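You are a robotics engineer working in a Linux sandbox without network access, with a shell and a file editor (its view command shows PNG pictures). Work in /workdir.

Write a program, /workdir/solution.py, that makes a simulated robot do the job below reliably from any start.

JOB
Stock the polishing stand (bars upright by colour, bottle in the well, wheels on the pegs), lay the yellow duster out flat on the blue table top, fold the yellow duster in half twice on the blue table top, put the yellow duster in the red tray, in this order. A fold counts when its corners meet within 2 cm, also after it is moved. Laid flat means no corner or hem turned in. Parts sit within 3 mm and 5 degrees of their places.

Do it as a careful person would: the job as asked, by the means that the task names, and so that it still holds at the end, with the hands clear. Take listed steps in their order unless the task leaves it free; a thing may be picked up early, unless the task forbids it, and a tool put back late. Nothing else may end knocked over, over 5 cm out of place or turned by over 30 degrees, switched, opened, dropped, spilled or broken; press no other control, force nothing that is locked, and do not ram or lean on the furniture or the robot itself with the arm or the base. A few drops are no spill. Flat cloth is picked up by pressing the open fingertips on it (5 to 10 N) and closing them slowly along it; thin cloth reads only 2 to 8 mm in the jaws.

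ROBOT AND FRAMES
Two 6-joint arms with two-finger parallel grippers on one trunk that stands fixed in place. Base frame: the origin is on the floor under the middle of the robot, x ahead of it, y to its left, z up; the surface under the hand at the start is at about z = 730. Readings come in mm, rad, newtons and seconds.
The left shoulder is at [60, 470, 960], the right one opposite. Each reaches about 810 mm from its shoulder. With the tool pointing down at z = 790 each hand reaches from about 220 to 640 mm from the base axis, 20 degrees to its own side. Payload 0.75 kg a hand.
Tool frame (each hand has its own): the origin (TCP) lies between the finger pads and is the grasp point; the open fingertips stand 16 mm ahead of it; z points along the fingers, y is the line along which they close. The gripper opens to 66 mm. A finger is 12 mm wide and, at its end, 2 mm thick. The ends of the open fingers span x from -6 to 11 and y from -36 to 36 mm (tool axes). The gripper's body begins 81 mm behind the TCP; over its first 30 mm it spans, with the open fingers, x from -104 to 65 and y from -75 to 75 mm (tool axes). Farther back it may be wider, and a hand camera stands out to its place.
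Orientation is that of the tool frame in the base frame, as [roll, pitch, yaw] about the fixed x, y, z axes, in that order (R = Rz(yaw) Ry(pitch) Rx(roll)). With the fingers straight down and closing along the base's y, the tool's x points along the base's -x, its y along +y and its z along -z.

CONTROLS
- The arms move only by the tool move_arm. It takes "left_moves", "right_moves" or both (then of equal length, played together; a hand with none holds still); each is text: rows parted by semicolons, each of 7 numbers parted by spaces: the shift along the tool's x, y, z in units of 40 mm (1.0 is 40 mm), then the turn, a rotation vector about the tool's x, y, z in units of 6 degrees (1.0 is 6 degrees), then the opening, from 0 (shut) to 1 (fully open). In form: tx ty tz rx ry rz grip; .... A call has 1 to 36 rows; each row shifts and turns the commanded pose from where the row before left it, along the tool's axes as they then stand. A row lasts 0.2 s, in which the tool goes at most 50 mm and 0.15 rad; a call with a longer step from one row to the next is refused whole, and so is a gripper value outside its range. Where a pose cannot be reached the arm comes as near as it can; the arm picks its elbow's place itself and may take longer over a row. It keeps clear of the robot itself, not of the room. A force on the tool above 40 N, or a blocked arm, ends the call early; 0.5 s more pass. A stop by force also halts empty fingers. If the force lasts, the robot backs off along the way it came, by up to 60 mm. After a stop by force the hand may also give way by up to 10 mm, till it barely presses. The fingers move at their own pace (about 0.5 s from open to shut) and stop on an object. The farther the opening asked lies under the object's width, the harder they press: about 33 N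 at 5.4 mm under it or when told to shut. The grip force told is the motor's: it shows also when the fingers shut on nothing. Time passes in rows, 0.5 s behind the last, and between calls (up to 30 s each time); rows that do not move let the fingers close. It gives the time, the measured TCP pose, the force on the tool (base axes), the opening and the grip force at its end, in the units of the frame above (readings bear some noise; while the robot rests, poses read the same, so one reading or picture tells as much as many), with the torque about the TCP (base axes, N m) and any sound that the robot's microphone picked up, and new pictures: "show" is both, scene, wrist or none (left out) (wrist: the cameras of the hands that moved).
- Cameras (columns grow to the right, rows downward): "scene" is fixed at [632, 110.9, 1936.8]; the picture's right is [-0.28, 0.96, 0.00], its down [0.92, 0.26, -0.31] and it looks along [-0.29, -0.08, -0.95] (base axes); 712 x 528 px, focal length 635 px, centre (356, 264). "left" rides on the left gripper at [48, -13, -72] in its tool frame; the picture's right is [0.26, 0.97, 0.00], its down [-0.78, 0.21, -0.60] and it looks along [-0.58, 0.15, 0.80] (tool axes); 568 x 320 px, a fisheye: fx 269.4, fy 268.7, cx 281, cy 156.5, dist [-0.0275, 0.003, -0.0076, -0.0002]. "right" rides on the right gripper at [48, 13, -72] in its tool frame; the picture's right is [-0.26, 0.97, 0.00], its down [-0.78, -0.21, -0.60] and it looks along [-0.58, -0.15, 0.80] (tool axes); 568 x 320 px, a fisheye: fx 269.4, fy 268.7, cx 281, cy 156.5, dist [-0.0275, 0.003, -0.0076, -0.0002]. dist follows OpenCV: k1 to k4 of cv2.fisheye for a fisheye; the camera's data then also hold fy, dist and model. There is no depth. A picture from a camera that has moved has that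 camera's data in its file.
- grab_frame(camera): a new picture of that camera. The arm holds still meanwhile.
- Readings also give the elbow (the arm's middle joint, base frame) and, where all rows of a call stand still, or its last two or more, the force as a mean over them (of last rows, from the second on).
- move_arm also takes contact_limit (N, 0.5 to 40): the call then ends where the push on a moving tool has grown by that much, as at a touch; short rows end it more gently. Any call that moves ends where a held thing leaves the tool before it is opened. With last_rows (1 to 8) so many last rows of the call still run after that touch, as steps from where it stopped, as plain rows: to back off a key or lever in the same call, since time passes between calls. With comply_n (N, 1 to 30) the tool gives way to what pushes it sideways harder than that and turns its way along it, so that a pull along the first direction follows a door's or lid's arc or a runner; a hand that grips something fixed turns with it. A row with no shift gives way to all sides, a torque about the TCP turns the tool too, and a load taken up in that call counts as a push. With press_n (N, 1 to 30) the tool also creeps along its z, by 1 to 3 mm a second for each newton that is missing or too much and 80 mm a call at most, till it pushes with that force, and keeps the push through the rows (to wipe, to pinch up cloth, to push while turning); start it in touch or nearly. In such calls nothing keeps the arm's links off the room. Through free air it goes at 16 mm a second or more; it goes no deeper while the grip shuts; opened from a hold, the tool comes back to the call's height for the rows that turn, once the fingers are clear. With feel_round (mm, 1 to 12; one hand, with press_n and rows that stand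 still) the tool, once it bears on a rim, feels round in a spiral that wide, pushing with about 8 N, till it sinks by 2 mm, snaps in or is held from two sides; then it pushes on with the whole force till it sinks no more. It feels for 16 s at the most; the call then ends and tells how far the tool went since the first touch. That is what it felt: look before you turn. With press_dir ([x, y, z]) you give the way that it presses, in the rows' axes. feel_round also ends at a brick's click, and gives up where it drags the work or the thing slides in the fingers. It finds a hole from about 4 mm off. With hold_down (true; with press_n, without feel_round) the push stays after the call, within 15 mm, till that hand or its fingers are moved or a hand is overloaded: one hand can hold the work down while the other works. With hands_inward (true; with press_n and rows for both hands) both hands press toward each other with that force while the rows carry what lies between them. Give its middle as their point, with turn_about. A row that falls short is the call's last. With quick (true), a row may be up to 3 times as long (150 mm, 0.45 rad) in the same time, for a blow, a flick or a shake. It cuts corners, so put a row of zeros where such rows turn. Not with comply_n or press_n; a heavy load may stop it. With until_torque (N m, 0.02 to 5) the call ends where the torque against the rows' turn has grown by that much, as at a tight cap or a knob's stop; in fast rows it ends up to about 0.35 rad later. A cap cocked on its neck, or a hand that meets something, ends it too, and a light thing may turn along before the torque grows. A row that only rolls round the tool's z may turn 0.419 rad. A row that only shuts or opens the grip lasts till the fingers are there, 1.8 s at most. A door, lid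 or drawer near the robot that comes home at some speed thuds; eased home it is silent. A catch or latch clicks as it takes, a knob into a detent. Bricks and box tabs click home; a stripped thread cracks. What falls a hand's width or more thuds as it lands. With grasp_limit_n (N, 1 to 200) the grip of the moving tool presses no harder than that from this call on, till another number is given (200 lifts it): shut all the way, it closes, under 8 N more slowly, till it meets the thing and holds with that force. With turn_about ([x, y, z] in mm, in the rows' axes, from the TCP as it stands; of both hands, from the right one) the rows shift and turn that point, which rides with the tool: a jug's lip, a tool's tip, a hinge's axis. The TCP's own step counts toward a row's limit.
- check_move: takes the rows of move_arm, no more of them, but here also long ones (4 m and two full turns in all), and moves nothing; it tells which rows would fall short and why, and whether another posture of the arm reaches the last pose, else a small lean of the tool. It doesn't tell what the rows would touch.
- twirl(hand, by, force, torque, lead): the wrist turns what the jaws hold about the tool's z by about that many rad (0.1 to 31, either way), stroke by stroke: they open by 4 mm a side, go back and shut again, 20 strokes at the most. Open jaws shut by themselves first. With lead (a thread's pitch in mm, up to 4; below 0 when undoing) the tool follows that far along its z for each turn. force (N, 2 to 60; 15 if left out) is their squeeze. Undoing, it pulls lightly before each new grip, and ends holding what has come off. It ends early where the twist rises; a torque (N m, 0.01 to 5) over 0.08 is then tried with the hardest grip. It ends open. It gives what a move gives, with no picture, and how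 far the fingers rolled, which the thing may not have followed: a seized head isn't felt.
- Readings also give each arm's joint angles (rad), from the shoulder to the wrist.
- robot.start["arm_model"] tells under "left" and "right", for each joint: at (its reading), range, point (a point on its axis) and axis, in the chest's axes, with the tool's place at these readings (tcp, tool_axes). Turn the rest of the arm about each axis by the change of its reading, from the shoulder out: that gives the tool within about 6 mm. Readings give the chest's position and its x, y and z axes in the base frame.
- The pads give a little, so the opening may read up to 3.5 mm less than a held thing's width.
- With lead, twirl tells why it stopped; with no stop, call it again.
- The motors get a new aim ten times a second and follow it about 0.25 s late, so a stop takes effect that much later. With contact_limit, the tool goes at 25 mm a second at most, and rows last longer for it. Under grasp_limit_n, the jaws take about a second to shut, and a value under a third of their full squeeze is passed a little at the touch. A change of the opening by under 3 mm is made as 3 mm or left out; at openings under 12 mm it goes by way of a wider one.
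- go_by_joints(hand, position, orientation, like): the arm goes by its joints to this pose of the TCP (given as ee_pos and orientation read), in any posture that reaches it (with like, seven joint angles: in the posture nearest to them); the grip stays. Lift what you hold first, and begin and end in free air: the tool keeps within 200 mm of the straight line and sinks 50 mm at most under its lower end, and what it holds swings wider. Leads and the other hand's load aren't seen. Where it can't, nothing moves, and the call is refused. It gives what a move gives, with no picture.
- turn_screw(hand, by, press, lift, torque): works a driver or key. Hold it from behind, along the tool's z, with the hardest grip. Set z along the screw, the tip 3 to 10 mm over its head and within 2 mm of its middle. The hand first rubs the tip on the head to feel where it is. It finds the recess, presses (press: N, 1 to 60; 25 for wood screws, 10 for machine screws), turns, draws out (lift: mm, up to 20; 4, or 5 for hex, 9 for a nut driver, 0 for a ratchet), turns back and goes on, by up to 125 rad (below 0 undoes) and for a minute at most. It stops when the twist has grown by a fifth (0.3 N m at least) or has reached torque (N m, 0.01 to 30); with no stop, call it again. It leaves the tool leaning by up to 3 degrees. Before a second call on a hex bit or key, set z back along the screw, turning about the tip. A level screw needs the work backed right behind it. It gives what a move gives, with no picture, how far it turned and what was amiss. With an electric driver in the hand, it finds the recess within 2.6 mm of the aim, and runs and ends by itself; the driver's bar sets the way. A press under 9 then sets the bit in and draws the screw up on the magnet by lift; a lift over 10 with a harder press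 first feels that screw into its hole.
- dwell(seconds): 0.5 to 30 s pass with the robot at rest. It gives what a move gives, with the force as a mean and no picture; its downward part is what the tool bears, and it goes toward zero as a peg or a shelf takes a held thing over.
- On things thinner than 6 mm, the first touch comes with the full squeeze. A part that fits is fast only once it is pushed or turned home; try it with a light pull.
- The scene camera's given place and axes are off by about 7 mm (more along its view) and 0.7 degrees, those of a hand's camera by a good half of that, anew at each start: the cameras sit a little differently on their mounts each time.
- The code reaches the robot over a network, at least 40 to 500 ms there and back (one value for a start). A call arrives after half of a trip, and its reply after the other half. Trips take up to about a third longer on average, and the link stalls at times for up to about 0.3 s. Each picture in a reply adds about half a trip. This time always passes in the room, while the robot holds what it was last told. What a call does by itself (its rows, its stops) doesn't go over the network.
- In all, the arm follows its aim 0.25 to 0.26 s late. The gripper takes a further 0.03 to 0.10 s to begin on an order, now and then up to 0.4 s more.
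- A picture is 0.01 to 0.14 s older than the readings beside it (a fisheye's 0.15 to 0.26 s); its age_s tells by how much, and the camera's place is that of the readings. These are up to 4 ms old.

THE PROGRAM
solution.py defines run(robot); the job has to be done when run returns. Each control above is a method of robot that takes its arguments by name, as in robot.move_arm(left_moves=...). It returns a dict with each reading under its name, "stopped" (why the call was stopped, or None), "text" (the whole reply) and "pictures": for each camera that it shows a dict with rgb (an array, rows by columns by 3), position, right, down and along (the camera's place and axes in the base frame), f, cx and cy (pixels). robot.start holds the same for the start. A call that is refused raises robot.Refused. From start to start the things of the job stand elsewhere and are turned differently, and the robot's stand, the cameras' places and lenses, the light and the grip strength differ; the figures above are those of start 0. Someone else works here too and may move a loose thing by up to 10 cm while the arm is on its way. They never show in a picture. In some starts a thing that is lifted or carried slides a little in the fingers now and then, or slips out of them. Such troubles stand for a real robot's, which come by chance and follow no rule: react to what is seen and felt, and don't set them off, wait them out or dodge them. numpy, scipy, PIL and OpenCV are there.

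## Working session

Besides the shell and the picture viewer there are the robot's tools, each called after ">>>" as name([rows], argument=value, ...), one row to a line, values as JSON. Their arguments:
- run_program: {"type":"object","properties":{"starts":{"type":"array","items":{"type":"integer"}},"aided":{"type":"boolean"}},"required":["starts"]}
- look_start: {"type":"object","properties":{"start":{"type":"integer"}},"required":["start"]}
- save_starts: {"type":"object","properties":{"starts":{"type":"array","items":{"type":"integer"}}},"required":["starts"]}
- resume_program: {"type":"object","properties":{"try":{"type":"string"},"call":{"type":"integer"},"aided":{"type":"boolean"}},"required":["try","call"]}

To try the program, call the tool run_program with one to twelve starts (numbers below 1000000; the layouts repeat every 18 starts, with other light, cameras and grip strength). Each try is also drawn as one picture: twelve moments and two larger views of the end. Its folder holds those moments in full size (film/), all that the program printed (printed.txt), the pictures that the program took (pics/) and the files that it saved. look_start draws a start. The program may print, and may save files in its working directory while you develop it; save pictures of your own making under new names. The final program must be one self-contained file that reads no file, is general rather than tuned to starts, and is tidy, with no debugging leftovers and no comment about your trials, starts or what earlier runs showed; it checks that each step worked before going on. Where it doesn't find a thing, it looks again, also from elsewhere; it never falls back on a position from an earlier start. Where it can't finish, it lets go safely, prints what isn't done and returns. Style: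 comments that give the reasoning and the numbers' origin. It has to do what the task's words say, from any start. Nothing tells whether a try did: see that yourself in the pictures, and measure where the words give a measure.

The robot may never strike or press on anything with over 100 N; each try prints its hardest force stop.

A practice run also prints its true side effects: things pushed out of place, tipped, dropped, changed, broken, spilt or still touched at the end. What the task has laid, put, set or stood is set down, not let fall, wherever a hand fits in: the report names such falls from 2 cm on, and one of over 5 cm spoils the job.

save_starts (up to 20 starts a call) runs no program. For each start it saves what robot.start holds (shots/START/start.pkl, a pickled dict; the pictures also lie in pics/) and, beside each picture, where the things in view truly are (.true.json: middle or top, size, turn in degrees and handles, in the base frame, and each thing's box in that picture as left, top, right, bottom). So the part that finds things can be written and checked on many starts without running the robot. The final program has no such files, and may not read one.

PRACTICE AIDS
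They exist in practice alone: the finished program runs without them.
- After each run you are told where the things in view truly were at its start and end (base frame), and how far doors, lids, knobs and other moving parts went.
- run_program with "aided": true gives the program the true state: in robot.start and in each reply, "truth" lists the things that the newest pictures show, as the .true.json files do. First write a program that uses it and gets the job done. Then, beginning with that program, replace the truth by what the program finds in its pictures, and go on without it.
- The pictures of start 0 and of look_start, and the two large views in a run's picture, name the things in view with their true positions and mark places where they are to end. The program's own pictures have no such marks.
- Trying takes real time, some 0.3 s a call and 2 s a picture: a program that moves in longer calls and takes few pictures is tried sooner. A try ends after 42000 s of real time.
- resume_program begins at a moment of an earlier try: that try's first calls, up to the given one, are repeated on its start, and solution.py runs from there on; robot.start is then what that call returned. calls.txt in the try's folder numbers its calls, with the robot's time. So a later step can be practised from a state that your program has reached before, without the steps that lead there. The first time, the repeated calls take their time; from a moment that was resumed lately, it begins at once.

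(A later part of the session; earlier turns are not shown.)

```bash
cd /workdir && cat src/00_head.py src/10_arm.py
```

```text
"""Stock the polishing stand, spread the duster, fold it twice and put it in the tray.

Lengths are mm, angles rad, poses in the base frame unless a name says otherwise.
"""
import itertools

import cv2
import numpy as np
from scipy.ndimage import gaussian_filter1d, map_coordinates
from scipy.optimize import least_squares
from scipy.spatial.transform import Rotation

TABLE_Z = 730.0
TABLE_HALF = np.array([240.0, 500.0])
PLATFORM_X, PLATFORM_Z = 182.0, 836.0   # front edge and top of the slab that carries the arms
TIP = 16.0                              # the fingertips stand this far ahead of the TCP
FULL_OPEN = 66.0
UP = np.array([0.0, 0.0, 1.0])
DOWN = np.diag([-1.0, 1.0, -1.0])       # fingers down, closing along y, hand camera on the robot's side
DEG = np.pi / 180


class Failed(Exception):
    """A step could not be done."""


def rot_z(angle):
    c, s = np.cos(angle), np.sin(angle)
    return np.array([[c, -s, 0.0], [s, c, 0.0], [0.0, 0.0, 1.0]])


def rot_y(angle):
    c, s = np.cos(angle), np.sin(angle)
    return np.array([[c, 0.0, s], [0.0, 1.0, 0.0], [-s, 0.0, c]])


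def rot(vector):
    return cv2.Rodrigues(np.asarray(vector, float))[0]


def rotvec(matrix):
    return Rotation.from_matrix(matrix).as_rotvec()


def wrap(angle, period=2 * np.pi):
    return (angle + period / 2) % period - period / 2


def unit(vector):
    return vector / (np.linalg.norm(vector, axis=-1, keepdims=True) + 1e-12)


def norm(vector):
    return np.linalg.norm(vector, axis=-1)


def at(xy, height):
    """The point that lies `height` over the table at xy."""
    return np.array([xy[0], xy[1], TABLE_Z + height])


def hand_turn(yaw, lean=0.0):
    """Tool axes with the jaws level: `lean` swings the fingers from straight down toward heading `yaw`."""
    return rot_z(yaw) @ rot_y(-lean) @ DOWN


class Pose:
    """A rigid placement; `a * b` chains two, `a(points)` carries points into the outer frame."""

    def __init__(self, p=(0.0, 0.0, 0.0), R=np.eye(3)):
        self.p, self.R = np.array(p, float), np.array(R, float)

    def __mul__(self, other):
        return Pose(self(other.p), self.R @ other.R)

    def __call__(self, points):
        return np.asarray(points, float) @ self.R.T + self.p

    def inv(self):
        return Pose(-self.R.T @ self.p, self.R.T)

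    def moved(self, shift, turn=(0.0, 0.0, 0.0)):
        """Shifted, and turned about its own origin, along the outer axes."""
        return Pose(self.p + shift, rot(turn) @ self.R)

    def raised(self, height):
        return Pose(self.p + height * UP, self.R)

    def backed(self, distance):
        """Drawn back along its own z."""
        return Pose(self.p - distance * self.R[:, 2], self.R)

    def toward(self, other, part):
        return self.moved(part * (other.p - self.p), part * rotvec(other.R @ self.R.T))

    @property
    def yaw(self):
        return np.arctan2(self.R[1, 0], self.R[0, 0])


def on_table(x, y, yaw=0.0):
    return Pose((x, y, TABLE_Z), rot_z(yaw))
# ---------------------------------------------------------------- arms

ROW_MM, ROW_RAD = 48.0, 0.145           # just under what a row may do


class Arm:
    """One arm. Its joint angles are taken in the right arm's sense and always with the elbow up."""

    def __init__(self, name, start):
        self.name = name
        model = start["arm_model"][name]
        points, chest = np.array(model["point"]), np.array([0.0, 0.0, start["chest position"][2]])
        upper = points[3] - points[1]
        self.shoulder = points[1] + chest
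        self.upper, self.fore = norm(upper), norm(points[5] - points[3])
        self.hand = norm(np.array(model["tcp"]) - points[5])
        self.crook = np.arctan2(norm(upper[:2]), upper[2]) - model["at"][1]
        ranges = np.delete(np.array(model["range"]), 2, axis=0)
        # Stay off the joints' ends, off the stretched elbow and off the straight wrist.
        self.low = np.maximum(ranges[:, 0] + 0.08, [-9, -9, self.crook + 0.27, -2.0, 0.2, -9])
        self.high = np.minimum(ranges[:, 1] - 0.06, [9, 9, 2.75, 2.0, 9, 9])
        self.offset = np.zeros(6)       # true joint angles less their readings, found by calibration
        self.side = np.zeros(6)         # the way each joint last moved, -1 to 1
        self.slack = np.zeros(3)        # how far the aim lies inside what the hand presses on
        self.aim_R = DOWN.copy()        # rows are given in the commanded axes; they start straight down
        self.opening = FULL_OPEN
        self.read(start)

    def read(self, reply):
        turn = Rotation.from_euler("xyz", reply[self.name + "_orientation"]).as_matrix()
        self.read_pose = Pose(reply[self.name + "_ee_pos"], turn)
        self.read_q = self.solve(self.read_pose)
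        self.width = reply[self.name + "_width"]
        self.force = np.array(reply[self.name + "_contact_force"])

    @property
    def q(self):
        return self.read_q + self.offset

    @property
    def pose(self):
        return self.forward(self.q)

    def joints_at(self, q):
        """Elbow and wrist."""
        heading = rot_z(q[0])
        elbow = self.shoulder + heading @ rot_y(q[1] + self.crook)[:, 2] * self.upper
        return elbow, elbow + heading @ rot_y(q[1] + q[2])[:, 2] * self.fore

    def forward(self, q):
        R = rot_z(q[0]) @ rot_y(q[1] + q[2]) @ rot_z(q[3]) @ rot_y(q[4]) @ rot_z(q[5])
        return Pose(self.joints_at(q)[1] + self.hand * R[:, 2], R)

    def solve(self, pose):
        """Joint angles for a tool pose; beyond its reach the arm comes out stretched."""
        w = pose.p - self.hand * pose.R[:, 2] - self.shoulder
        cos_bend = (w @ w - self.upper ** 2 - self.fore ** 2) / (2 * self.upper * self.fore)
        bend = np.arccos(np.clip(cos_bend, -1, 1))
        slope = np.arctan2(np.hypot(w[0], w[1]), w[2])
        slope -= np.arctan2(self.fore * np.sin(bend), self.upper + self.fore * np.cos(bend))
        heading = np.arctan2(w[1], w[0])
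        M = (rot_z(heading) @ rot_y(slope + bend)).T @ pose.R
        return np.array([heading, slope - self.crook, bend + self.crook, np.arctan2(M[1, 2], M[0, 2]),
                         np.arccos(np.clip(M[2, 2], -1, 1)), np.arctan2(M[2, 1], -M[2, 0])])

    def room(self, pose):
        """How far the joint nearest to its limit stays off it; below zero the pose is out of reach."""
        q = self.solve(pose)
        return min((q - self.low).min(), (self.high - q).min())

    def play(self, q):
        """How far friction leaves each joint behind its aim: half the gap between the step responses
        in the two directions. It grows with the load, so at the shoulder with the wrist's reach."""
        reach = norm((self.joints_at(q)[1] - self.shoulder)[:2])
        return np.array([2.2, 2.5 + 0.028 * reach, 4.0, 2.0, 2.0, 1.0]) * 1e-3

    def aims(self, path):
        """Poses to command so that the true hand runs through `path`, friction allowed for."""
        last, side = self.q, self.side.copy()
        poses, sides = [self.forward(self.read_q + self.play(last) * side).moved(self.slack)], [side]
        for pose in path:
            q = np.clip(self.solve(pose), self.low - 0.05, self.high + 0.05)
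            side = np.clip(side + (q - last) / 1e-3, -1, 1)     # a step of 2 mrad counts as a reversal
            poses.append(self.forward(q - self.offset + self.play(q) * side))
            sides.append(side)
            last = q
        return poses, sides

    def swing(self, goal, here=None, speed=34.0):
        """A path through free air: the TCP on a straight line, the wrist unwinding as its joints must."""
        here = here or self.pose
        q0, q1 = self.solve(here), self.solve(goal)

        def along(part):
            by_joints = self.forward(q0 + part * (q1 - q0))
            return Pose(here.p + part * (goal.p - here.p), by_joints.R)

        steps = [along(part) for part in np.linspace(0, 1, 9)]
        if min(self.room(pose) for pose in steps[1:-1]) < min(0.0, self.room(here)):
            def along(part):
                return self.forward(q0 + part * (q1 - q0))
            steps = [along(part) for part in np.linspace(0, 1, 9)]
        return [along(part) for part in eased(rows_needed(steps, speed))]


def rows_needed(poses, speed):
    pairs = list(zip(poses, poses[1:]))
    return max(sum(norm(b.p - a.p) for a, b in pairs) / speed,
               sum(norm(rotvec(b.R @ a.R.T)) for a, b in pairs) / 0.11)


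def eased(rows):
    """Fractions of a way that takes `rows` rows at full speed, with a soft start and stop."""
    count = int(np.ceil(rows + (1.5 if rows > 1 else 0.5)))
    index = np.arange(count) + 0.5
    pace = np.minimum(1.0, np.minimum(index, count - index) / 1.5)
    return np.cumsum(pace) / pace.sum()


def line(start, goal, speed=30.0):
    """A straight path, `speed` mm a row at the most."""
    return [start.toward(goal, part) for part in eased(rows_needed([start, goal], speed))]


def through(poses, speed=30.0):
    return [pose for a, b in zip(poses, poses[1:]) for pose in line(a, b, speed)]


class Mover:
    """Plays paths of true tool poses on the robot."""

    def __init__(self, robot):
        self.robot = robot
        self.left, self.right = Arm("left", robot.start), Arm("right", robot.start)
        self.arms = (self.left, self.right)

    def other(self, arm):
        return self.left if arm is self.right else self.right

    def play(self, paths, openings=None, pressing=False, **options):
        """Run {arm: poses}. `openings` gives an arm one width, or one for each pose.

        With `pressing` the path ends against something. Returns why the robot stopped, or None.
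        """
        count = max(len(path) for path in paths.values())
        tracks = {}
        for arm, path in paths.items():
            widths = list(np.atleast_1d((openings or {}).get(arm, arm.opening)))
            widths += widths[-1:] * (count - len(widths))
            tracks[arm] = (*arm.aims(list(path) + [path[-1]] * (count - len(path))), widths)
        rows = {arm: [] for arm in paths}
        for i in range(count):
            pieces = max(max(norm(aims[i + 1].p - aims[i].p) / ROW_MM,
                             norm(rotvec(aims[i + 1].R @ aims[i].R.T)) / ROW_RAD)
                         for aims, _, _ in tracks.values())
            pieces = int(pieces) + 1
            for arm, (aims, sides, widths) in tracks.items():
                step = ((aims[i + 1].p - aims[i].p) / pieces, rotvec(aims[i + 1].R @ aims[i].R.T) / pieces)
                rows[arm] += [(*step, widths[i], sides[i + 1])] * pieces
        stopped = None
        for first in range(0, len(next(iter(rows.values()))), 36):
            stopped = self.send({arm: rows[arm][first:first + 36] for arm in paths}, options)
            if stopped:
                break
        for arm, path in paths.items():
            short = path[-1].p[2] - arm.pose.p[2]
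            arm.slack = min(0.0, short) * UP if pressing and not stopped else np.zeros(3)
        return stopped

    def send(self, rows, options):
        texts, turns = {}, {}
        for arm, steps in rows.items():
            R, lines, turns[arm] = arm.aim_R, [], []
            for shift, turn, width, _ in steps:
                numbers = [*(R.T @ shift / 40), *(R.T @ turn / (6 * DEG)), np.clip(width / FULL_OPEN, 0, 1)]
                lines.append(" ".join("%.5f" % number for number in numbers))
                R = rot(turn) @ R
                turns[arm].append(R)
            texts[arm.name + "_moves"] = ";".join(lines)
        reply = self.robot.move_arm(**texts, **options)
        for arm in self.arms:
            arm.read(reply)
        for arm, steps in rows.items():
            done = -1
            if reply["stopped"]:
                words = reply["stopped"].replace(":", " ").replace(",", " ").split()
                numbers = [int(b) for a, b in zip(words, words[1:]) if a == "row" and b.isdigit()]
                done = min(numbers[0], len(steps)) - 1 if numbers else -1
            arm.aim_R, arm.opening, arm.side = turns[arm][done], steps[done][2], steps[done][3]
            if norm(rotvec(arm.aim_R @ arm.read_pose.R.T)) > 5 * DEG:
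                arm.aim_R = arm.read_pose.R     # the robot has taken its aim back to where it stands
        return reply["stopped"]

    def go(self, arm, *goals, speed=30.0, opening=None, **options):
        """Straight lines through the goals."""
        openings = None if opening is None else {arm: opening}
        return self.play({arm: through([arm.pose, *goals], speed)}, openings, **options)

    def hold_still(self, openings, rows=1, **options):
        """Rows without motion, in which the fingers go to {arm: width, or one width for each row}."""
        steps = {arm: [(np.zeros(3), np.zeros(3), width, arm.side) for width in np.resize(widths, rows)]
                 for arm, widths in openings.items()}
        return self.send(steps, options)

    def press(self, arm, force, way):
        """Creep straight down, by about `way` mm, till the hand pushes with `force`."""
        rows = min(36, int(max(0.0, way) / 3.2) + 4)        # through the air it creeps 16 mm a second
        self.play({arm: [arm.pose.raised(-1.5)] * rows}, pressing=True,
                  press_n=force, press_dir=list(arm.aim_R.T @ -UP))

    def settle(self, goals, within=1.2, tries=3):
        """Correct what friction has left between the hands and their goals."""
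        for _ in range(tries):
            off = {arm: [goal] for arm, goal in goals.items()
                   if norm((arm.pose.p - goal.p) * [1, 1, 0.5]) > within}
            if not off:
                return
            self.play(off)
```

```bash
cd /workdir && cat src/20_vision.py src/30_world.py
```

```text
# ---------------------------------------------------------------- cameras and edge fitting

class Lens:
    """Maps between a camera's own frame and its pixels (pinhole, or OpenCV's fisheye)."""

    def __init__(self, picture):
        self.focal = np.array([picture["f"], picture.get("fy", picture["f"])])
        self.centre = np.array([picture["cx"], picture["cy"]], float)
        self.dist = picture.get("dist")

    def stretch(self, angle):
        return np.polyval([*self.dist[::-1], 1.0], angle * angle)

    def pixels(self, X):
        if self.dist is None:
            return X[..., :2] / X[..., 2:] * self.focal + self.centre
        radius = np.hypot(X[..., 0], X[..., 1]) + 1e-9
        angle = np.minimum(np.arctan2(radius, X[..., 2]), 1.4)      # the model turns back beyond 80 degrees
        return X[..., :2] * (angle * self.stretch(angle) / radius)[..., None] * self.focal + self.centre

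    def rays(self, pixels):
        m = (np.asarray(pixels, float) - self.centre) / self.focal
        if self.dist is None:
            return unit(np.concatenate([m, np.ones_like(m[..., :1])], -1))
        radius = norm(m) + 1e-9
        angle = radius
        for _ in range(6):
            angle = radius / self.stretch(angle)
        return np.concatenate([m * (np.sin(angle) / radius)[..., None], np.cos(angle)[..., None]], -1)


def given_pose(picture):
    axes = np.array([picture["right"], picture["down"], picture["along"]], float).T
    return Pose(picture["position"], Rotation.from_matrix(axes).as_matrix())


class View:
    """A picture with its camera's pose; `clear` marks the pixels that nothing of the robot covers."""

    def __init__(self, picture, pose):
        self.picture, self.rgb = picture, np.asarray(picture["rgb"], np.float32)
        self.lens, self.pose = Lens(picture), pose
        self.clear = np.ones(self.rgb.shape[:2], bool)
        self.blurred = {}
        smooth = cv2.GaussianBlur(self.rgb, (0, 0), 0.7)
        logs = np.log(smooth + 4)
        self.light = smooth.mean(2)
        self.chroma = np.dstack([logs[..., 0] - logs[..., 1], logs[..., 2] - logs[..., 1]])

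    def project(self, points, pose=None):
        pose = pose or self.pose
        return self.lens.pixels((np.asarray(points, float) - pose.p) @ pose.R)

    def lift(self, pixels, height):
        """The points `height` over the table that show at these pixels."""
        rays = self.lens.rays(pixels) @ self.pose.R.T
        return self.pose.p + rays * (TABLE_Z + height - self.pose.p[2]) / np.minimum(rays[..., 2:], -1e-3)

    def spots(self, height=0.0):
        """The same for every pixel of the picture."""
        return self.lift(np.indices(self.clear.shape)[::-1].transpose(1, 2, 0), height)

    def colours(self, pixels, blur=0.6):
        if blur not in self.blurred:
            self.blurred[blur] = cv2.GaussianBlur(self.rgb, (0, 0), blur)
        where = [pixels[..., 1], pixels[..., 0]]
        return np.stack([map_coordinates(self.blurred[blur][..., k], where, order=1, mode="nearest")
                         for k in range(3)], -1)

    def shows(self, pixels, border=3):
        rows, columns = self.clear.shape
        x, y = np.rint(pixels[..., 0]).astype(int), np.rint(pixels[..., 1]).astype(int)
        inside = (x >= border) & (x < columns - border) & (y >= border) & (y < rows - border)
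        return inside & self.clear[y.clip(0, rows - 1), x.clip(0, columns - 1)]

    def silhouette(self, points):
        """Mask of the convex body that the points span."""
        mask = np.zeros(self.clear.shape, np.uint8)
        pixels = np.clip(self.project(points), -2000, 2000)
        cv2.fillConvexPoly(mask, cv2.convexHull(np.rint(pixels * 8).astype(np.int32)), 1, shift=3)
        return mask > 0

    def cover(self, points, margin=2):
        self.clear = self.clear & ~grown(self.silhouette(points), margin)

    def table_chroma(self, region):
        """The blue top is the commonest bluish thing in a region of the table: take that colour."""
        chroma = self.chroma[region & self.clear]
        bluish = chroma[:, 1] - chroma[:, 0]
        low, high = np.percentile(bluish, (60, 92))
        return np.median(chroma[(bluish >= low) & (bluish <= high)], 0)

    def painted(self, colour):
        """Mask of one colour. Its limits lie between the clusters of log(R/G) and log(B/G), taken
        against the blue top's own, which cancels the light's and the camera's cast."""
        u, v = (self.chroma - self.reference).transpose(2, 0, 1)
        if colour == "blue":
            mask = (v - u > 0.24) & (u < -0.1)
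        elif colour == "green":
            mask = (u < -0.15) & (v < -0.3)
        elif colour == "brown":
            mask = (u > 0.42) & (u < 0.8) & (v < -0.55 * u) & (v > -1.25 * u)
        elif colour == "red":
            mask = (u > 0.65) & (v > -0.55 * u)
        elif colour == "yellow":
            mask = (v < -0.55) & (u > 0.1) & (v < -1.5 * u)
        else:
            mask = (np.hypot(u - 0.19, v + 0.22) < 0.16)        # grey or white
        return mask & (self.light > 22) & self.clear


def grown(mask, pixels):
    """A mask widened by so many pixels, or narrowed if the number is negative."""
    disc = cv2.getStructuringElement(cv2.MORPH_ELLIPSE, (2 * abs(pixels) + 1,) * 2)
    return (cv2.dilate if pixels > 0 else cv2.erode)(mask.astype(np.uint8), disc) > 0


def blobs(mask, least):
    """Connected pieces of a mask with at least so many pixels, largest first."""
    count, labels, stats, _ = cv2.connectedComponentsWithStats(mask.astype(np.uint8))
    order = sorted(range(1, count), key=lambda k: -stats[k, cv2.CC_STAT_AREA])
    return [labels == k for k in order if stats[k, cv2.CC_STAT_AREA] >= least]


def mask_pixels(mask):
    return np.argwhere(mask)[:, ::-1].astype(float)


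# An edge model is an array with one row per sample: point, direction across the edge, direction
# along it, and the mix of R, G, B that rises across it (all zero: any change of colour will do).
RED, GREEN, BLUE = (1, 0, 0), (0, 1, 0), (0, 0, 1)
BLUISH, LIGHT, ANY = (-1.5, 0, 1.5), (0.4, 0.4, 0.4), (0, 0, 0)


def edge_line(a, b, across, mix, step=4.0):
    a, b = np.array(a, float), np.array(b, float)
    count = max(2, int(norm(b - a) / step))
    parts = (np.arange(count) + 1.0) / (count + 1)
    return np.c_[a + parts[:, None] * (b - a), np.tile([*across, *unit(b - a), *mix], (count, 1))]


def edge_box(x0, x1, y0, y1, z, mix, inward, step=4.0):
    """A level rectangle whose colour rises inward (1) or outward (-1)."""
    corners = np.array([(x0, y0, z), (x1, y0, z), (x1, y1, z), (x0, y1, z)], float)
    return np.vstack([edge_line(a, b, inward * np.cross(UP, unit(b - a)), mix, step)
                      for a, b in zip(corners, np.roll(corners, -1, 0))])


def ring(radius, z, count=32):
    angles = np.arange(count) * 2 * np.pi / count
    return np.c_[radius * np.cos(angles), radius * np.sin(angles), np.full(count, float(z))]


def edge_ring(centre, radius, mix, inward, count=32):
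    out = ring(1.0, 0.0, count)
    return np.c_[centre + radius * out, -inward * out, np.cross(UP, out), np.tile(mix, (count, 1))]


def edge_pixels(view, seen_from, edges):
    """Pixels and unit normals of the edges for a camera at `seen_from` in the edges' own frame."""
    pixels = view.project(edges[:, :3], seen_from)
    along = unit(view.project(edges[:, :3] + 0.1 * edges[:, 6:9], seen_from) - pixels)
    normals = np.c_[-along[:, 1], along[:, 0]]
    across = view.project(edges[:, :3] + 0.1 * edges[:, 3:6], seen_from) - pixels
    return pixels, normals * np.where(np.sum(normals * across, 1) < 0, -1, 1)[:, None]


class Matches:
    """For each edge sample, the nearest strong edge of the right kind within `reach` pixels."""

    def __init__(self, view, seen_from, edges, reach):
        pixels, normals = edge_pixels(view, seen_from, edges)
        shown = view.shows(pixels)
        edges, pixels, normals = edges[shown], pixels[shown], normals[shown]
        offsets = np.arange(-reach - 1, reach + 1.1, 0.5)
        colours = view.colours(pixels[:, None] + offsets[:, None] * normals[:, None], max(0.6, reach / 6))
        change, offsets = colours[:, 2:] - colours[:, :-2], offsets[1:-1]
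        mixes = edges[:, None, 9:12]
        rise = np.where(mixes.any(-1), np.sum(change * mixes, -1), norm(change) / 1.5)
        peaks = (rise[:, 1:-1] >= rise[:, :-2]) & (rise[:, 1:-1] >= rise[:, 2:])
        best = np.argmax(peaks * rise[:, 1:-1] * np.exp(-0.5 * (offsets[1:-1] / reach) ** 2), 1) + 1
        before, top, after = (rise[np.arange(len(rise)), best + k] for k in (-1, 0, 1))
        found = (top >= before) & (top >= after) & (top > 6 / max(1.0, reach / 5))   # 6 levels a pixel beat the grain
        shift = offsets[best] + 0.25 * (before - after) / np.minimum(before - 2 * top + after, -1e-6)
        self.view, self.sought = view, len(edges)
        self.points, self.normals = edges[found, :3], normals[found]
        self.pixels = (pixels + shift[:, None] * normals)[found]

    def misses(self, seen_from):
        return np.sum((self.view.project(self.points, seen_from) - self.pixels) * self.normals, 1)

    def hits(self, seen_from, within=0.9):
        return int(np.sum(np.abs(self.misses(seen_from)) < within))


def softened(misses, scale):
    """Residuals whose squares follow Cauchy's loss, so that wrong matches count little."""
    return scale * np.sign(misses) * np.sqrt(np.log1p((misses / scale) ** 2))


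def fit_edges(view, edges, seen_from, spread, reaches=(8, 5, 3, 2)):
    """Fit numbers x, each about as large as `spread` says, until the edges lie on the picture's.

    seen_from(x) is the camera's pose in the edges' frame; `edges` may be a function of that pose.
    Returns x, the count of samples that agree and the count that were in view.
    """
    spread = np.asarray(spread, float)
    x, matches = np.zeros(len(spread)), None
    for reach in reaches:
        matches = Matches(view, seen_from(x), edges(seen_from(x)) if callable(edges) else edges, reach)
        x = least_squares(lambda v: np.r_[softened(matches.misses(seen_from(v)), reach / 4), v / spread],
                          x, x_scale=spread, max_nfev=10).x
    return x, matches.hits(seen_from(x)), matches.sought


def edge_score(view, seen_from, edges, blur=2.0):
    """How well signed edges agree with the picture: a broad measure for coarse searches."""
    pixels, normals = edge_pixels(view, seen_from, edges)
    change = view.colours(pixels + 1.5 * blur * normals, blur) - view.colours(pixels - 1.5 * blur * normals, blur)
    return float(np.sum(np.tanh(np.sum(change * edges[:, 9:12], 1) / 40) * view.shows(pixels)))
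# ---------------------------------------------------------------- the fixed things and calibration

# The stand in its own frame (middle of the plate, on the table), measured in close pictures of it.
PLATE_HALF, PLATE_TOP, RACK_TOP, PEG_TOP = (62.0, 130.0), 8.0, 26.5, 38.0
STAND_BOX = (-62.0, 62.0, -130.0, 130.0, 0.0, RACK_TOP)
RACK = (11.3, 62.3, -70.5, 130.4)
POCKETS = [(36.7, 28.0 + 60.1 * k) for k in (-1, 0, 1)]
TAG_X, TAG_HALF = (13.7, 21.4), 17.0
WELL, WELL_RADIUS = (35.0, -100.0), 23.0
PEGS = [(-25.0, 85.2 * k) for k in (1, 0, -1)]
BAR_COLOURS = ("blue", "green", "brown")


def stand_edges():
    (x, y), z = PLATE_HALF, PLATE_TOP
    edges = [edge_line((-x, -y, z), (-x, y, z), (1, 0, 0), RED),
             edge_line((-x, -y, z), (10, -y, z), (0, 1, 0), RED),
             edge_line((-x, y, z), (5, y, z), (0, -1, 0), RED),
             edge_box(*RACK, RACK_TOP, RED, 1),
             edge_ring((*WELL, RACK_TOP - 0.6), WELL_RADIUS, RED, 1),
             edge_ring((WELL[0] - 0.2, WELL[1], RACK_TOP - 0.6), 16.8, RED, -1)]
    for px, py in POCKETS:
        edges.append(edge_box(*TAG_X, py - TAG_HALF, py + TAG_HALF, RACK_TOP, (0.5, 0.2, 0.3), -1, 2.5))
        # The far wall's chamfer is bright, so that edge shows 1.6 mm short of the opening's.
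        edges.append(edge_box(px - 12.6, px + 10.7, py - 19.0, py + 19.0, RACK_TOP, GREEN, -1))
    return np.vstack(edges)


def table_edges():
    """The near edge and both ends of the blue top; the far edge lies in the wall's shade."""
    x, y = TABLE_HALF - 0.7             # the rim is a little rounded
    return np.vstack([edge_line((-x, -y, 0), (-x, y, 0), (1, 0, 0), BLUISH, 10),
                      edge_line((-x, -y, 0), (x, -y, 0), (0, 1, 0), BLUE, 10),
                      edge_line((-x, y, 0), (x, y, 0), (0, -1, 0), BLUE, 10)])


def fingertip_edges(width):
    """The outline of both fingertips as the hand camera sees it, in the tool frame."""
    edges = []
    for side in (-1, 1):
        near, far = np.array([8.2, side * width / 2, TIP]), np.array([-1.4, side * width / 2, TIP])
        edges += [edge_line(near, far, (0, -side, 0), LIGHT, 0.8),
                  edge_line(near + (0, side * 0.5, 0), near + (1.4, side * 9.0, -14), (0, 0, 1), LIGHT, 1.2),
                  edge_line(far, far + (-2.1, 0, -14), (0, -side, 0), LIGHT, 1.2)]
    return np.vstack(edges)


STAND_EDGES, TABLE_EDGES = stand_edges(), table_edges()


def finger_bodies(width):
    """Corner points of two convex bodies that hold the fingers, in the tool frame."""
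    return [np.array([(x, side * (width / 2 + y), z) for z, xs, ys in
                      ((TIP, (-2, 9), (0, 2)), (-35, (-11, 16), (0, 36)), (-62, (-16, 24), (0, 46)))
                      for x in xs for y in ys]) for side in (-1, 1)]


def box_points(x0, x1, y0, y1, z0, z1):
    return np.array(list(itertools.product((x0, x1), (y0, y1), (z0, z1))), float)


def arm_bodies(arm):
    """Corner points of convex bodies that hold an arm, in the base frame."""
    elbow, wrist = arm.joints_at(arm.q)
    cube, pose = box_points(-55, 55, -55, 55, -55, 55), arm.pose
    return [np.vstack([cube + arm.shoulder, cube + elbow]), np.vstack([cube + elbow, cube + wrist]),
            pose(box_points(-115, 70, -80, 80, -200, -60)), *(pose(body) for body in finger_bodies(arm.width))]


class World(Mover):
    """The robot with what its cameras have learnt about its own errors and the fixed things.

    The joints' readings are off by a constant angle each, and every camera sits a little off its
    given place. All of these are fitted together to the edges of the stand and of the table.
    """

    # How far each unknown may be expected to be off: a little over what the robot's description gives.
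    SPREAD = {"scene": [6.0, 6.0, 12.0] + [0.7 * DEG] * 3, "stand": [50.0, 50.0, 0.2], "table": [50.0, 50.0, 0.2]}
    for hand in ("left", "right"):
        SPREAD[hand] = [0.7 * DEG] * 3 + [3 * DEG] * 3
        SPREAD[hand + " mount"] = [4.0, 4.0, 6.0] + [0.3 * DEG] * 3

    def __init__(self, robot):
        super().__init__(robot)
        self.errors = {name: np.zeros(len(spread)) for name, spread in self.SPREAD.items()}
        pictures = robot.start["pictures"]
        self.given = {"scene": given_pose(pictures["scene"])}
        for arm in self.arms:
            self.given[arm.name] = arm.read_pose.inv() * given_pose(pictures[arm.name])
        self.sightings, self.references = [], {}
        self.tag_votes = np.zeros((len(POCKETS), len(BAR_COLOURS)))

    def mount(self, arm, errors=None):
        """The hand camera in the tool frame."""
        error = (errors or self.errors)[arm.name + " mount"]
        return self.given[arm.name].moved(error[:3], error[3:])

    def camera_pose(self, arm, read_q, errors):
        if arm is None:
            return self.given["scene"].moved(errors["scene"][:3], errors["scene"][3:])
        return arm.forward(read_q + errors[arm.name]) * self.mount(arm, errors)

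    def thing_pose(self, name, errors=None):
        return on_table(*(self.given[name] + (errors or self.errors)[name]))

    @property
    def stand(self):
        return self.thing_pose("stand")

    @property
    def table(self):
        return self.thing_pose("table")

    def look(self, arm=None):
        """A new picture from an arm's camera, or from the scene camera."""
        name = arm.name if arm else "scene"
        picture = self.robot.grab_frame(camera=name)["pictures"][name]
        read_q = arm.read_q if arm else None
        view = View(picture, self.camera_pose(arm, read_q, self.errors))
        view.arm, view.read_q = arm, read_q
        if arm:
            rows, columns = np.indices(view.clear.shape)
            view.clear = np.hypot(columns - view.lens.centre[0], rows - view.lens.centre[1]) < 265   # the lens's rim
            for body in finger_bodies(arm.width):
                view.cover(arm.pose(body), 3)
        else:
            for body in arm_bodies(self.left) + arm_bodies(self.right):
                view.cover(body, 0)
            view.cover(box_points(-240, PLATFORM_X, -590, 590, PLATFORM_Z - 60, PLATFORM_Z), 0)
        if name not in self.references:
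            self.references[name] = view.table_chroma(self.over_table(view.spots(), -10))
        view.reference = self.references[name]
        return view

    def over_table(self, points, margin=0.0):
        """Which points lie over the blue top, widened by `margin`; till that is found, right ahead."""
        if "table" not in self.given:
            return (np.abs(points[..., :2] - (450, 100)) < (200, 400)).all(-1)
        return (np.abs(self.table.inv()(points)[..., :2]) < TABLE_HALF + margin).all(-1)

    def seen_from(self, view, thing, errors=None):
        """The camera's pose in a thing's frame."""
        errors = errors or self.errors
        if thing == "fingers":
            return self.mount(view.arm, errors)
        return self.thing_pose(thing, errors).inv() * self.camera_pose(view.arm, view.read_q, errors)

    def adjust(self, scale=0.6):
        """Fit all errors to all sightings."""
        names = list(self.SPREAD)
        spread = np.concatenate([self.SPREAD[name] for name in names])
        cuts = np.cumsum([len(self.SPREAD[name]) for name in names])[:-1]

        def residuals(x):
            errors = dict(zip(names, np.split(x, cuts)))
            # Neighbouring samples share their errors, so each counts for less than its own 0.3 px.
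            return np.concatenate([x / spread] + [
                softened(matches.misses(self.seen_from(matches.view, thing, errors)), scale) * 0.7
                for thing, matches in self.sightings])

        x = least_squares(residuals, np.concatenate([self.errors[name] for name in names]),
                          x_scale=spread, max_nfev=12).x
        self.errors = dict(zip(names, np.split(x, cuts)))
        for arm in self.arms:
            arm.offset = self.errors[arm.name]

    def sight_stand(self, view, search):
        """Match the stand's edges, from a camera whose direction may be `search` off. True if found."""
        guess = self.seen_from(view, "stand")
        steps = np.arange(-search, search + 1e-6, 0.8 * DEG) if search else [0.0]
        rolls = (-3 * DEG, 0.0, 3 * DEG) if search else [0.0]
        trials = [guess * Pose(R=rot(turn)) for turn in itertools.product(steps, steps, rolls)]
        trials.sort(key=lambda pose: -edge_score(view, pose, STAND_EDGES[::2]))
        fits = []
        for trial in trials[:4]:
            x, hits, sought = fit_edges(view, STAND_EDGES, lambda x: trial.moved(x[:3], x[3:]),
                                        [10.0] * 3 + [0.05] * 3, (6, 4, 3, 2))
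            fits.append((hits, sought, trial.moved(x[:3], x[3:])))
        hits, sought, pose = max(fits, key=lambda fit: fit[0])
        note("stand seen", view.arm.name, hits, sought)
        if hits < max(50, 0.5 * sought):
            return False
        self.sightings.append(("stand", Matches(view, pose, STAND_EDGES, 2)))
        for k, (_, y) in enumerate(POCKETS):
            pixels = view.project([(np.mean(TAG_X), y + dy, RACK_TOP) for dy in range(-12, 13, 4)], pose)
            columns, rows = np.rint(pixels[view.shows(pixels)]).astype(int).T
            self.tag_votes[k] += [view.painted(colour)[rows, columns].sum() for colour in BAR_COLOURS]
        return True

    def sight_fingers(self, views):
        """Match the fingertips' outline, which ties the camera's mount to the jaws.

        In the mean of several pictures the dark fingers stay sharp and all else blurs to grey.
        """
        arm = views[0].arm
        mean = View(dict(views[0].picture, rgb=np.mean([view.rgb for view in views], 0)), views[0].pose)
        mean.arm = arm
        edges, guess = fingertip_edges(arm.width), self.given[arm.name]
        trials = [guess.moved(shift) for shift in itertools.product(range(-10, 11), range(-8, 9), range(-12, 13, 4))]
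        trial = max(trials, key=lambda pose: edge_score(mean, pose, edges[::2]))
        x, hits, sought = fit_edges(mean, edges, trial.moved, [3.0] * 3, (6, 4, 3, 2))
        note("fingers seen", arm.name, hits, sought, trial.moved(x).p - guess.p)
        if hits > 0.5 * sought:
            self.sightings += 2 * [("fingers", Matches(mean, trial.moved(x), edges, 2))]

    def sight_table(self, view, reach):
        matches = Matches(view, self.seen_from(view, "table"), TABLE_EDGES, reach)
        self.sightings.append(("table", matches))

    def park(self, *arms):
        """Beside the shoulders the hands hide nothing of the table from above."""
        paths = {}
        for arm in arms or self.arms:
            outward = np.sign(arm.shoulder[1])
            goal = Pose(arm.shoulder + (215, outward * 170, 10), hand_turn(outward * 20 * DEG))
            if norm(arm.pose.p - goal.p) > 40:
                paths[arm] = arm.swing(goal)
        if paths:
            self.play(paths)

    def find_table_and_stand(self, view):
        """First places of both in the scene camera's picture. True if they are found."""
        def best_of(edges, trials, blur):
            return max(trials, key=lambda t: edge_score(view, on_table(*t).inv() * view.pose, edges, blur))

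        blue = blobs((norm(view.chroma - view.reference) < 0.09) & view.clear, 5000)
        if not blue:
            return False
        spots = view.lift(mask_pixels(grown(blue[0], -2)), 0)[:, :2]
        middle = np.percentile(spots, (1, 99), axis=0).mean(0)
        trials = itertools.product(middle[0] + np.arange(-60, 61, 10), middle[1] + np.arange(-100, 101, 10),
                                   np.arange(-8, 9, 2) * DEG)
        self.given["table"] = np.array(best_of(TABLE_EDGES[::2], trials, 3.0))

        grey = blobs(grown(grown(view.painted("grey") & self.over_table(view.spots(), -15), -2), 2), 1500)
        if not grey:
            return False
        middle = np.median(view.lift(mask_pixels(grey[0]), 12), 0)
        trials = itertools.product(middle[0] + np.arange(-18, 19, 6), middle[1] + np.arange(-18, 19, 6),
                                   np.arange(-180, 180, 4) * DEG)
        self.given["stand"] = np.array(best_of(STAND_EDGES[::3], trials, 2.0))
        for reach in (6, 4, 2, 2):
            self.sightings = [("stand", Matches(view, self.seen_from(view, "stand"), STAND_EDGES, reach))]
            self.sight_table(view, 2 * reach)
            self.adjust(reach / 4)
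        matches = self.sightings[0][1]
        note("scene stand", matches.hits(self.seen_from(view, "stand")), matches.sought, self.stand.p, self.table.p)
        return matches.hits(self.seen_from(view, "stand")) > 0.45 * matches.sought

    def viewpoint(self, arm, target, yaw, lean, lowest=150.0):
        """The nearest pose in reach whose camera has `target` in the free part of its picture."""
        R = hand_turn(yaw, lean)
        sight = R @ unit(np.array([-0.4, -0.08 * np.sign(self.given[arm.name].p[1]), 0.92]))
        for distance in range(150, 560, 20):
            pose = Pose(target - distance * sight - R @ self.given[arm.name].p, R)
            if (pose.p[2] > TABLE_Z + lowest and arm.room(pose) > 0.03 and pose.p[0] > PLATFORM_X + 60
                    and pose.p[0] < self.table.p[0] + TABLE_HALF[0] - 150):
                return pose
        return None

    def calibrate(self):
        self.park()
        if not any(self.find_table_and_stand(self.look()) for _ in range(3)):
            raise Failed("the stand and the table were not found")
        # Views of the stand that differ in heading and lean separate the joints' errors;
        # views along the table's edges carry the fit into the rest of the left arm's work space.
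        plans = {self.right: [(0, 0), (50, 10), (-45, 0), (80, 25), (10, -20), (25, 30)],
                 self.left: [(-55, 20), (-85, 30), (-30, 35), (-110, 20), (-65, 40)]}
        for arm, turns in plans.items():
            views, seen = [], 0
            for yaw, lean in turns:
                pose = self.viewpoint(arm, self.stand.p, yaw * DEG, lean * DEG)
                if pose is None or seen == 4:
                    continue
                self.play({arm: arm.swing(pose)})
                views.append(self.look(arm))
                if self.sight_stand(views[-1], 2.4 * DEG if seen else 8.8 * DEG):
                    seen += 1
                    self.adjust()
            if not seen:
                raise Failed("the %s hand's camera did not find the stand" % arm.name)
            for spot, yaw in (((-170, -50), -130), ((-150, 330), 70)) if arm is self.left else (((-170, -250), 120),):
                pose = self.viewpoint(arm, self.table((*spot, 0)), yaw * DEG, 0.0)
                if pose is not None:
                    self.play({arm: arm.swing(pose)})
                    views.append(self.look(arm))
            self.park(arm)
            self.sight_fingers(views)
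            earlier = list(self.sightings)
            for reach in (8, 4, 2):
                self.sightings = list(earlier)
                for view in views:
                    self.sight_table(view, reach)
                self.adjust(max(0.6, reach / 4))


def note(*words):
    pass


cloth_truth = checkpoint = note
```

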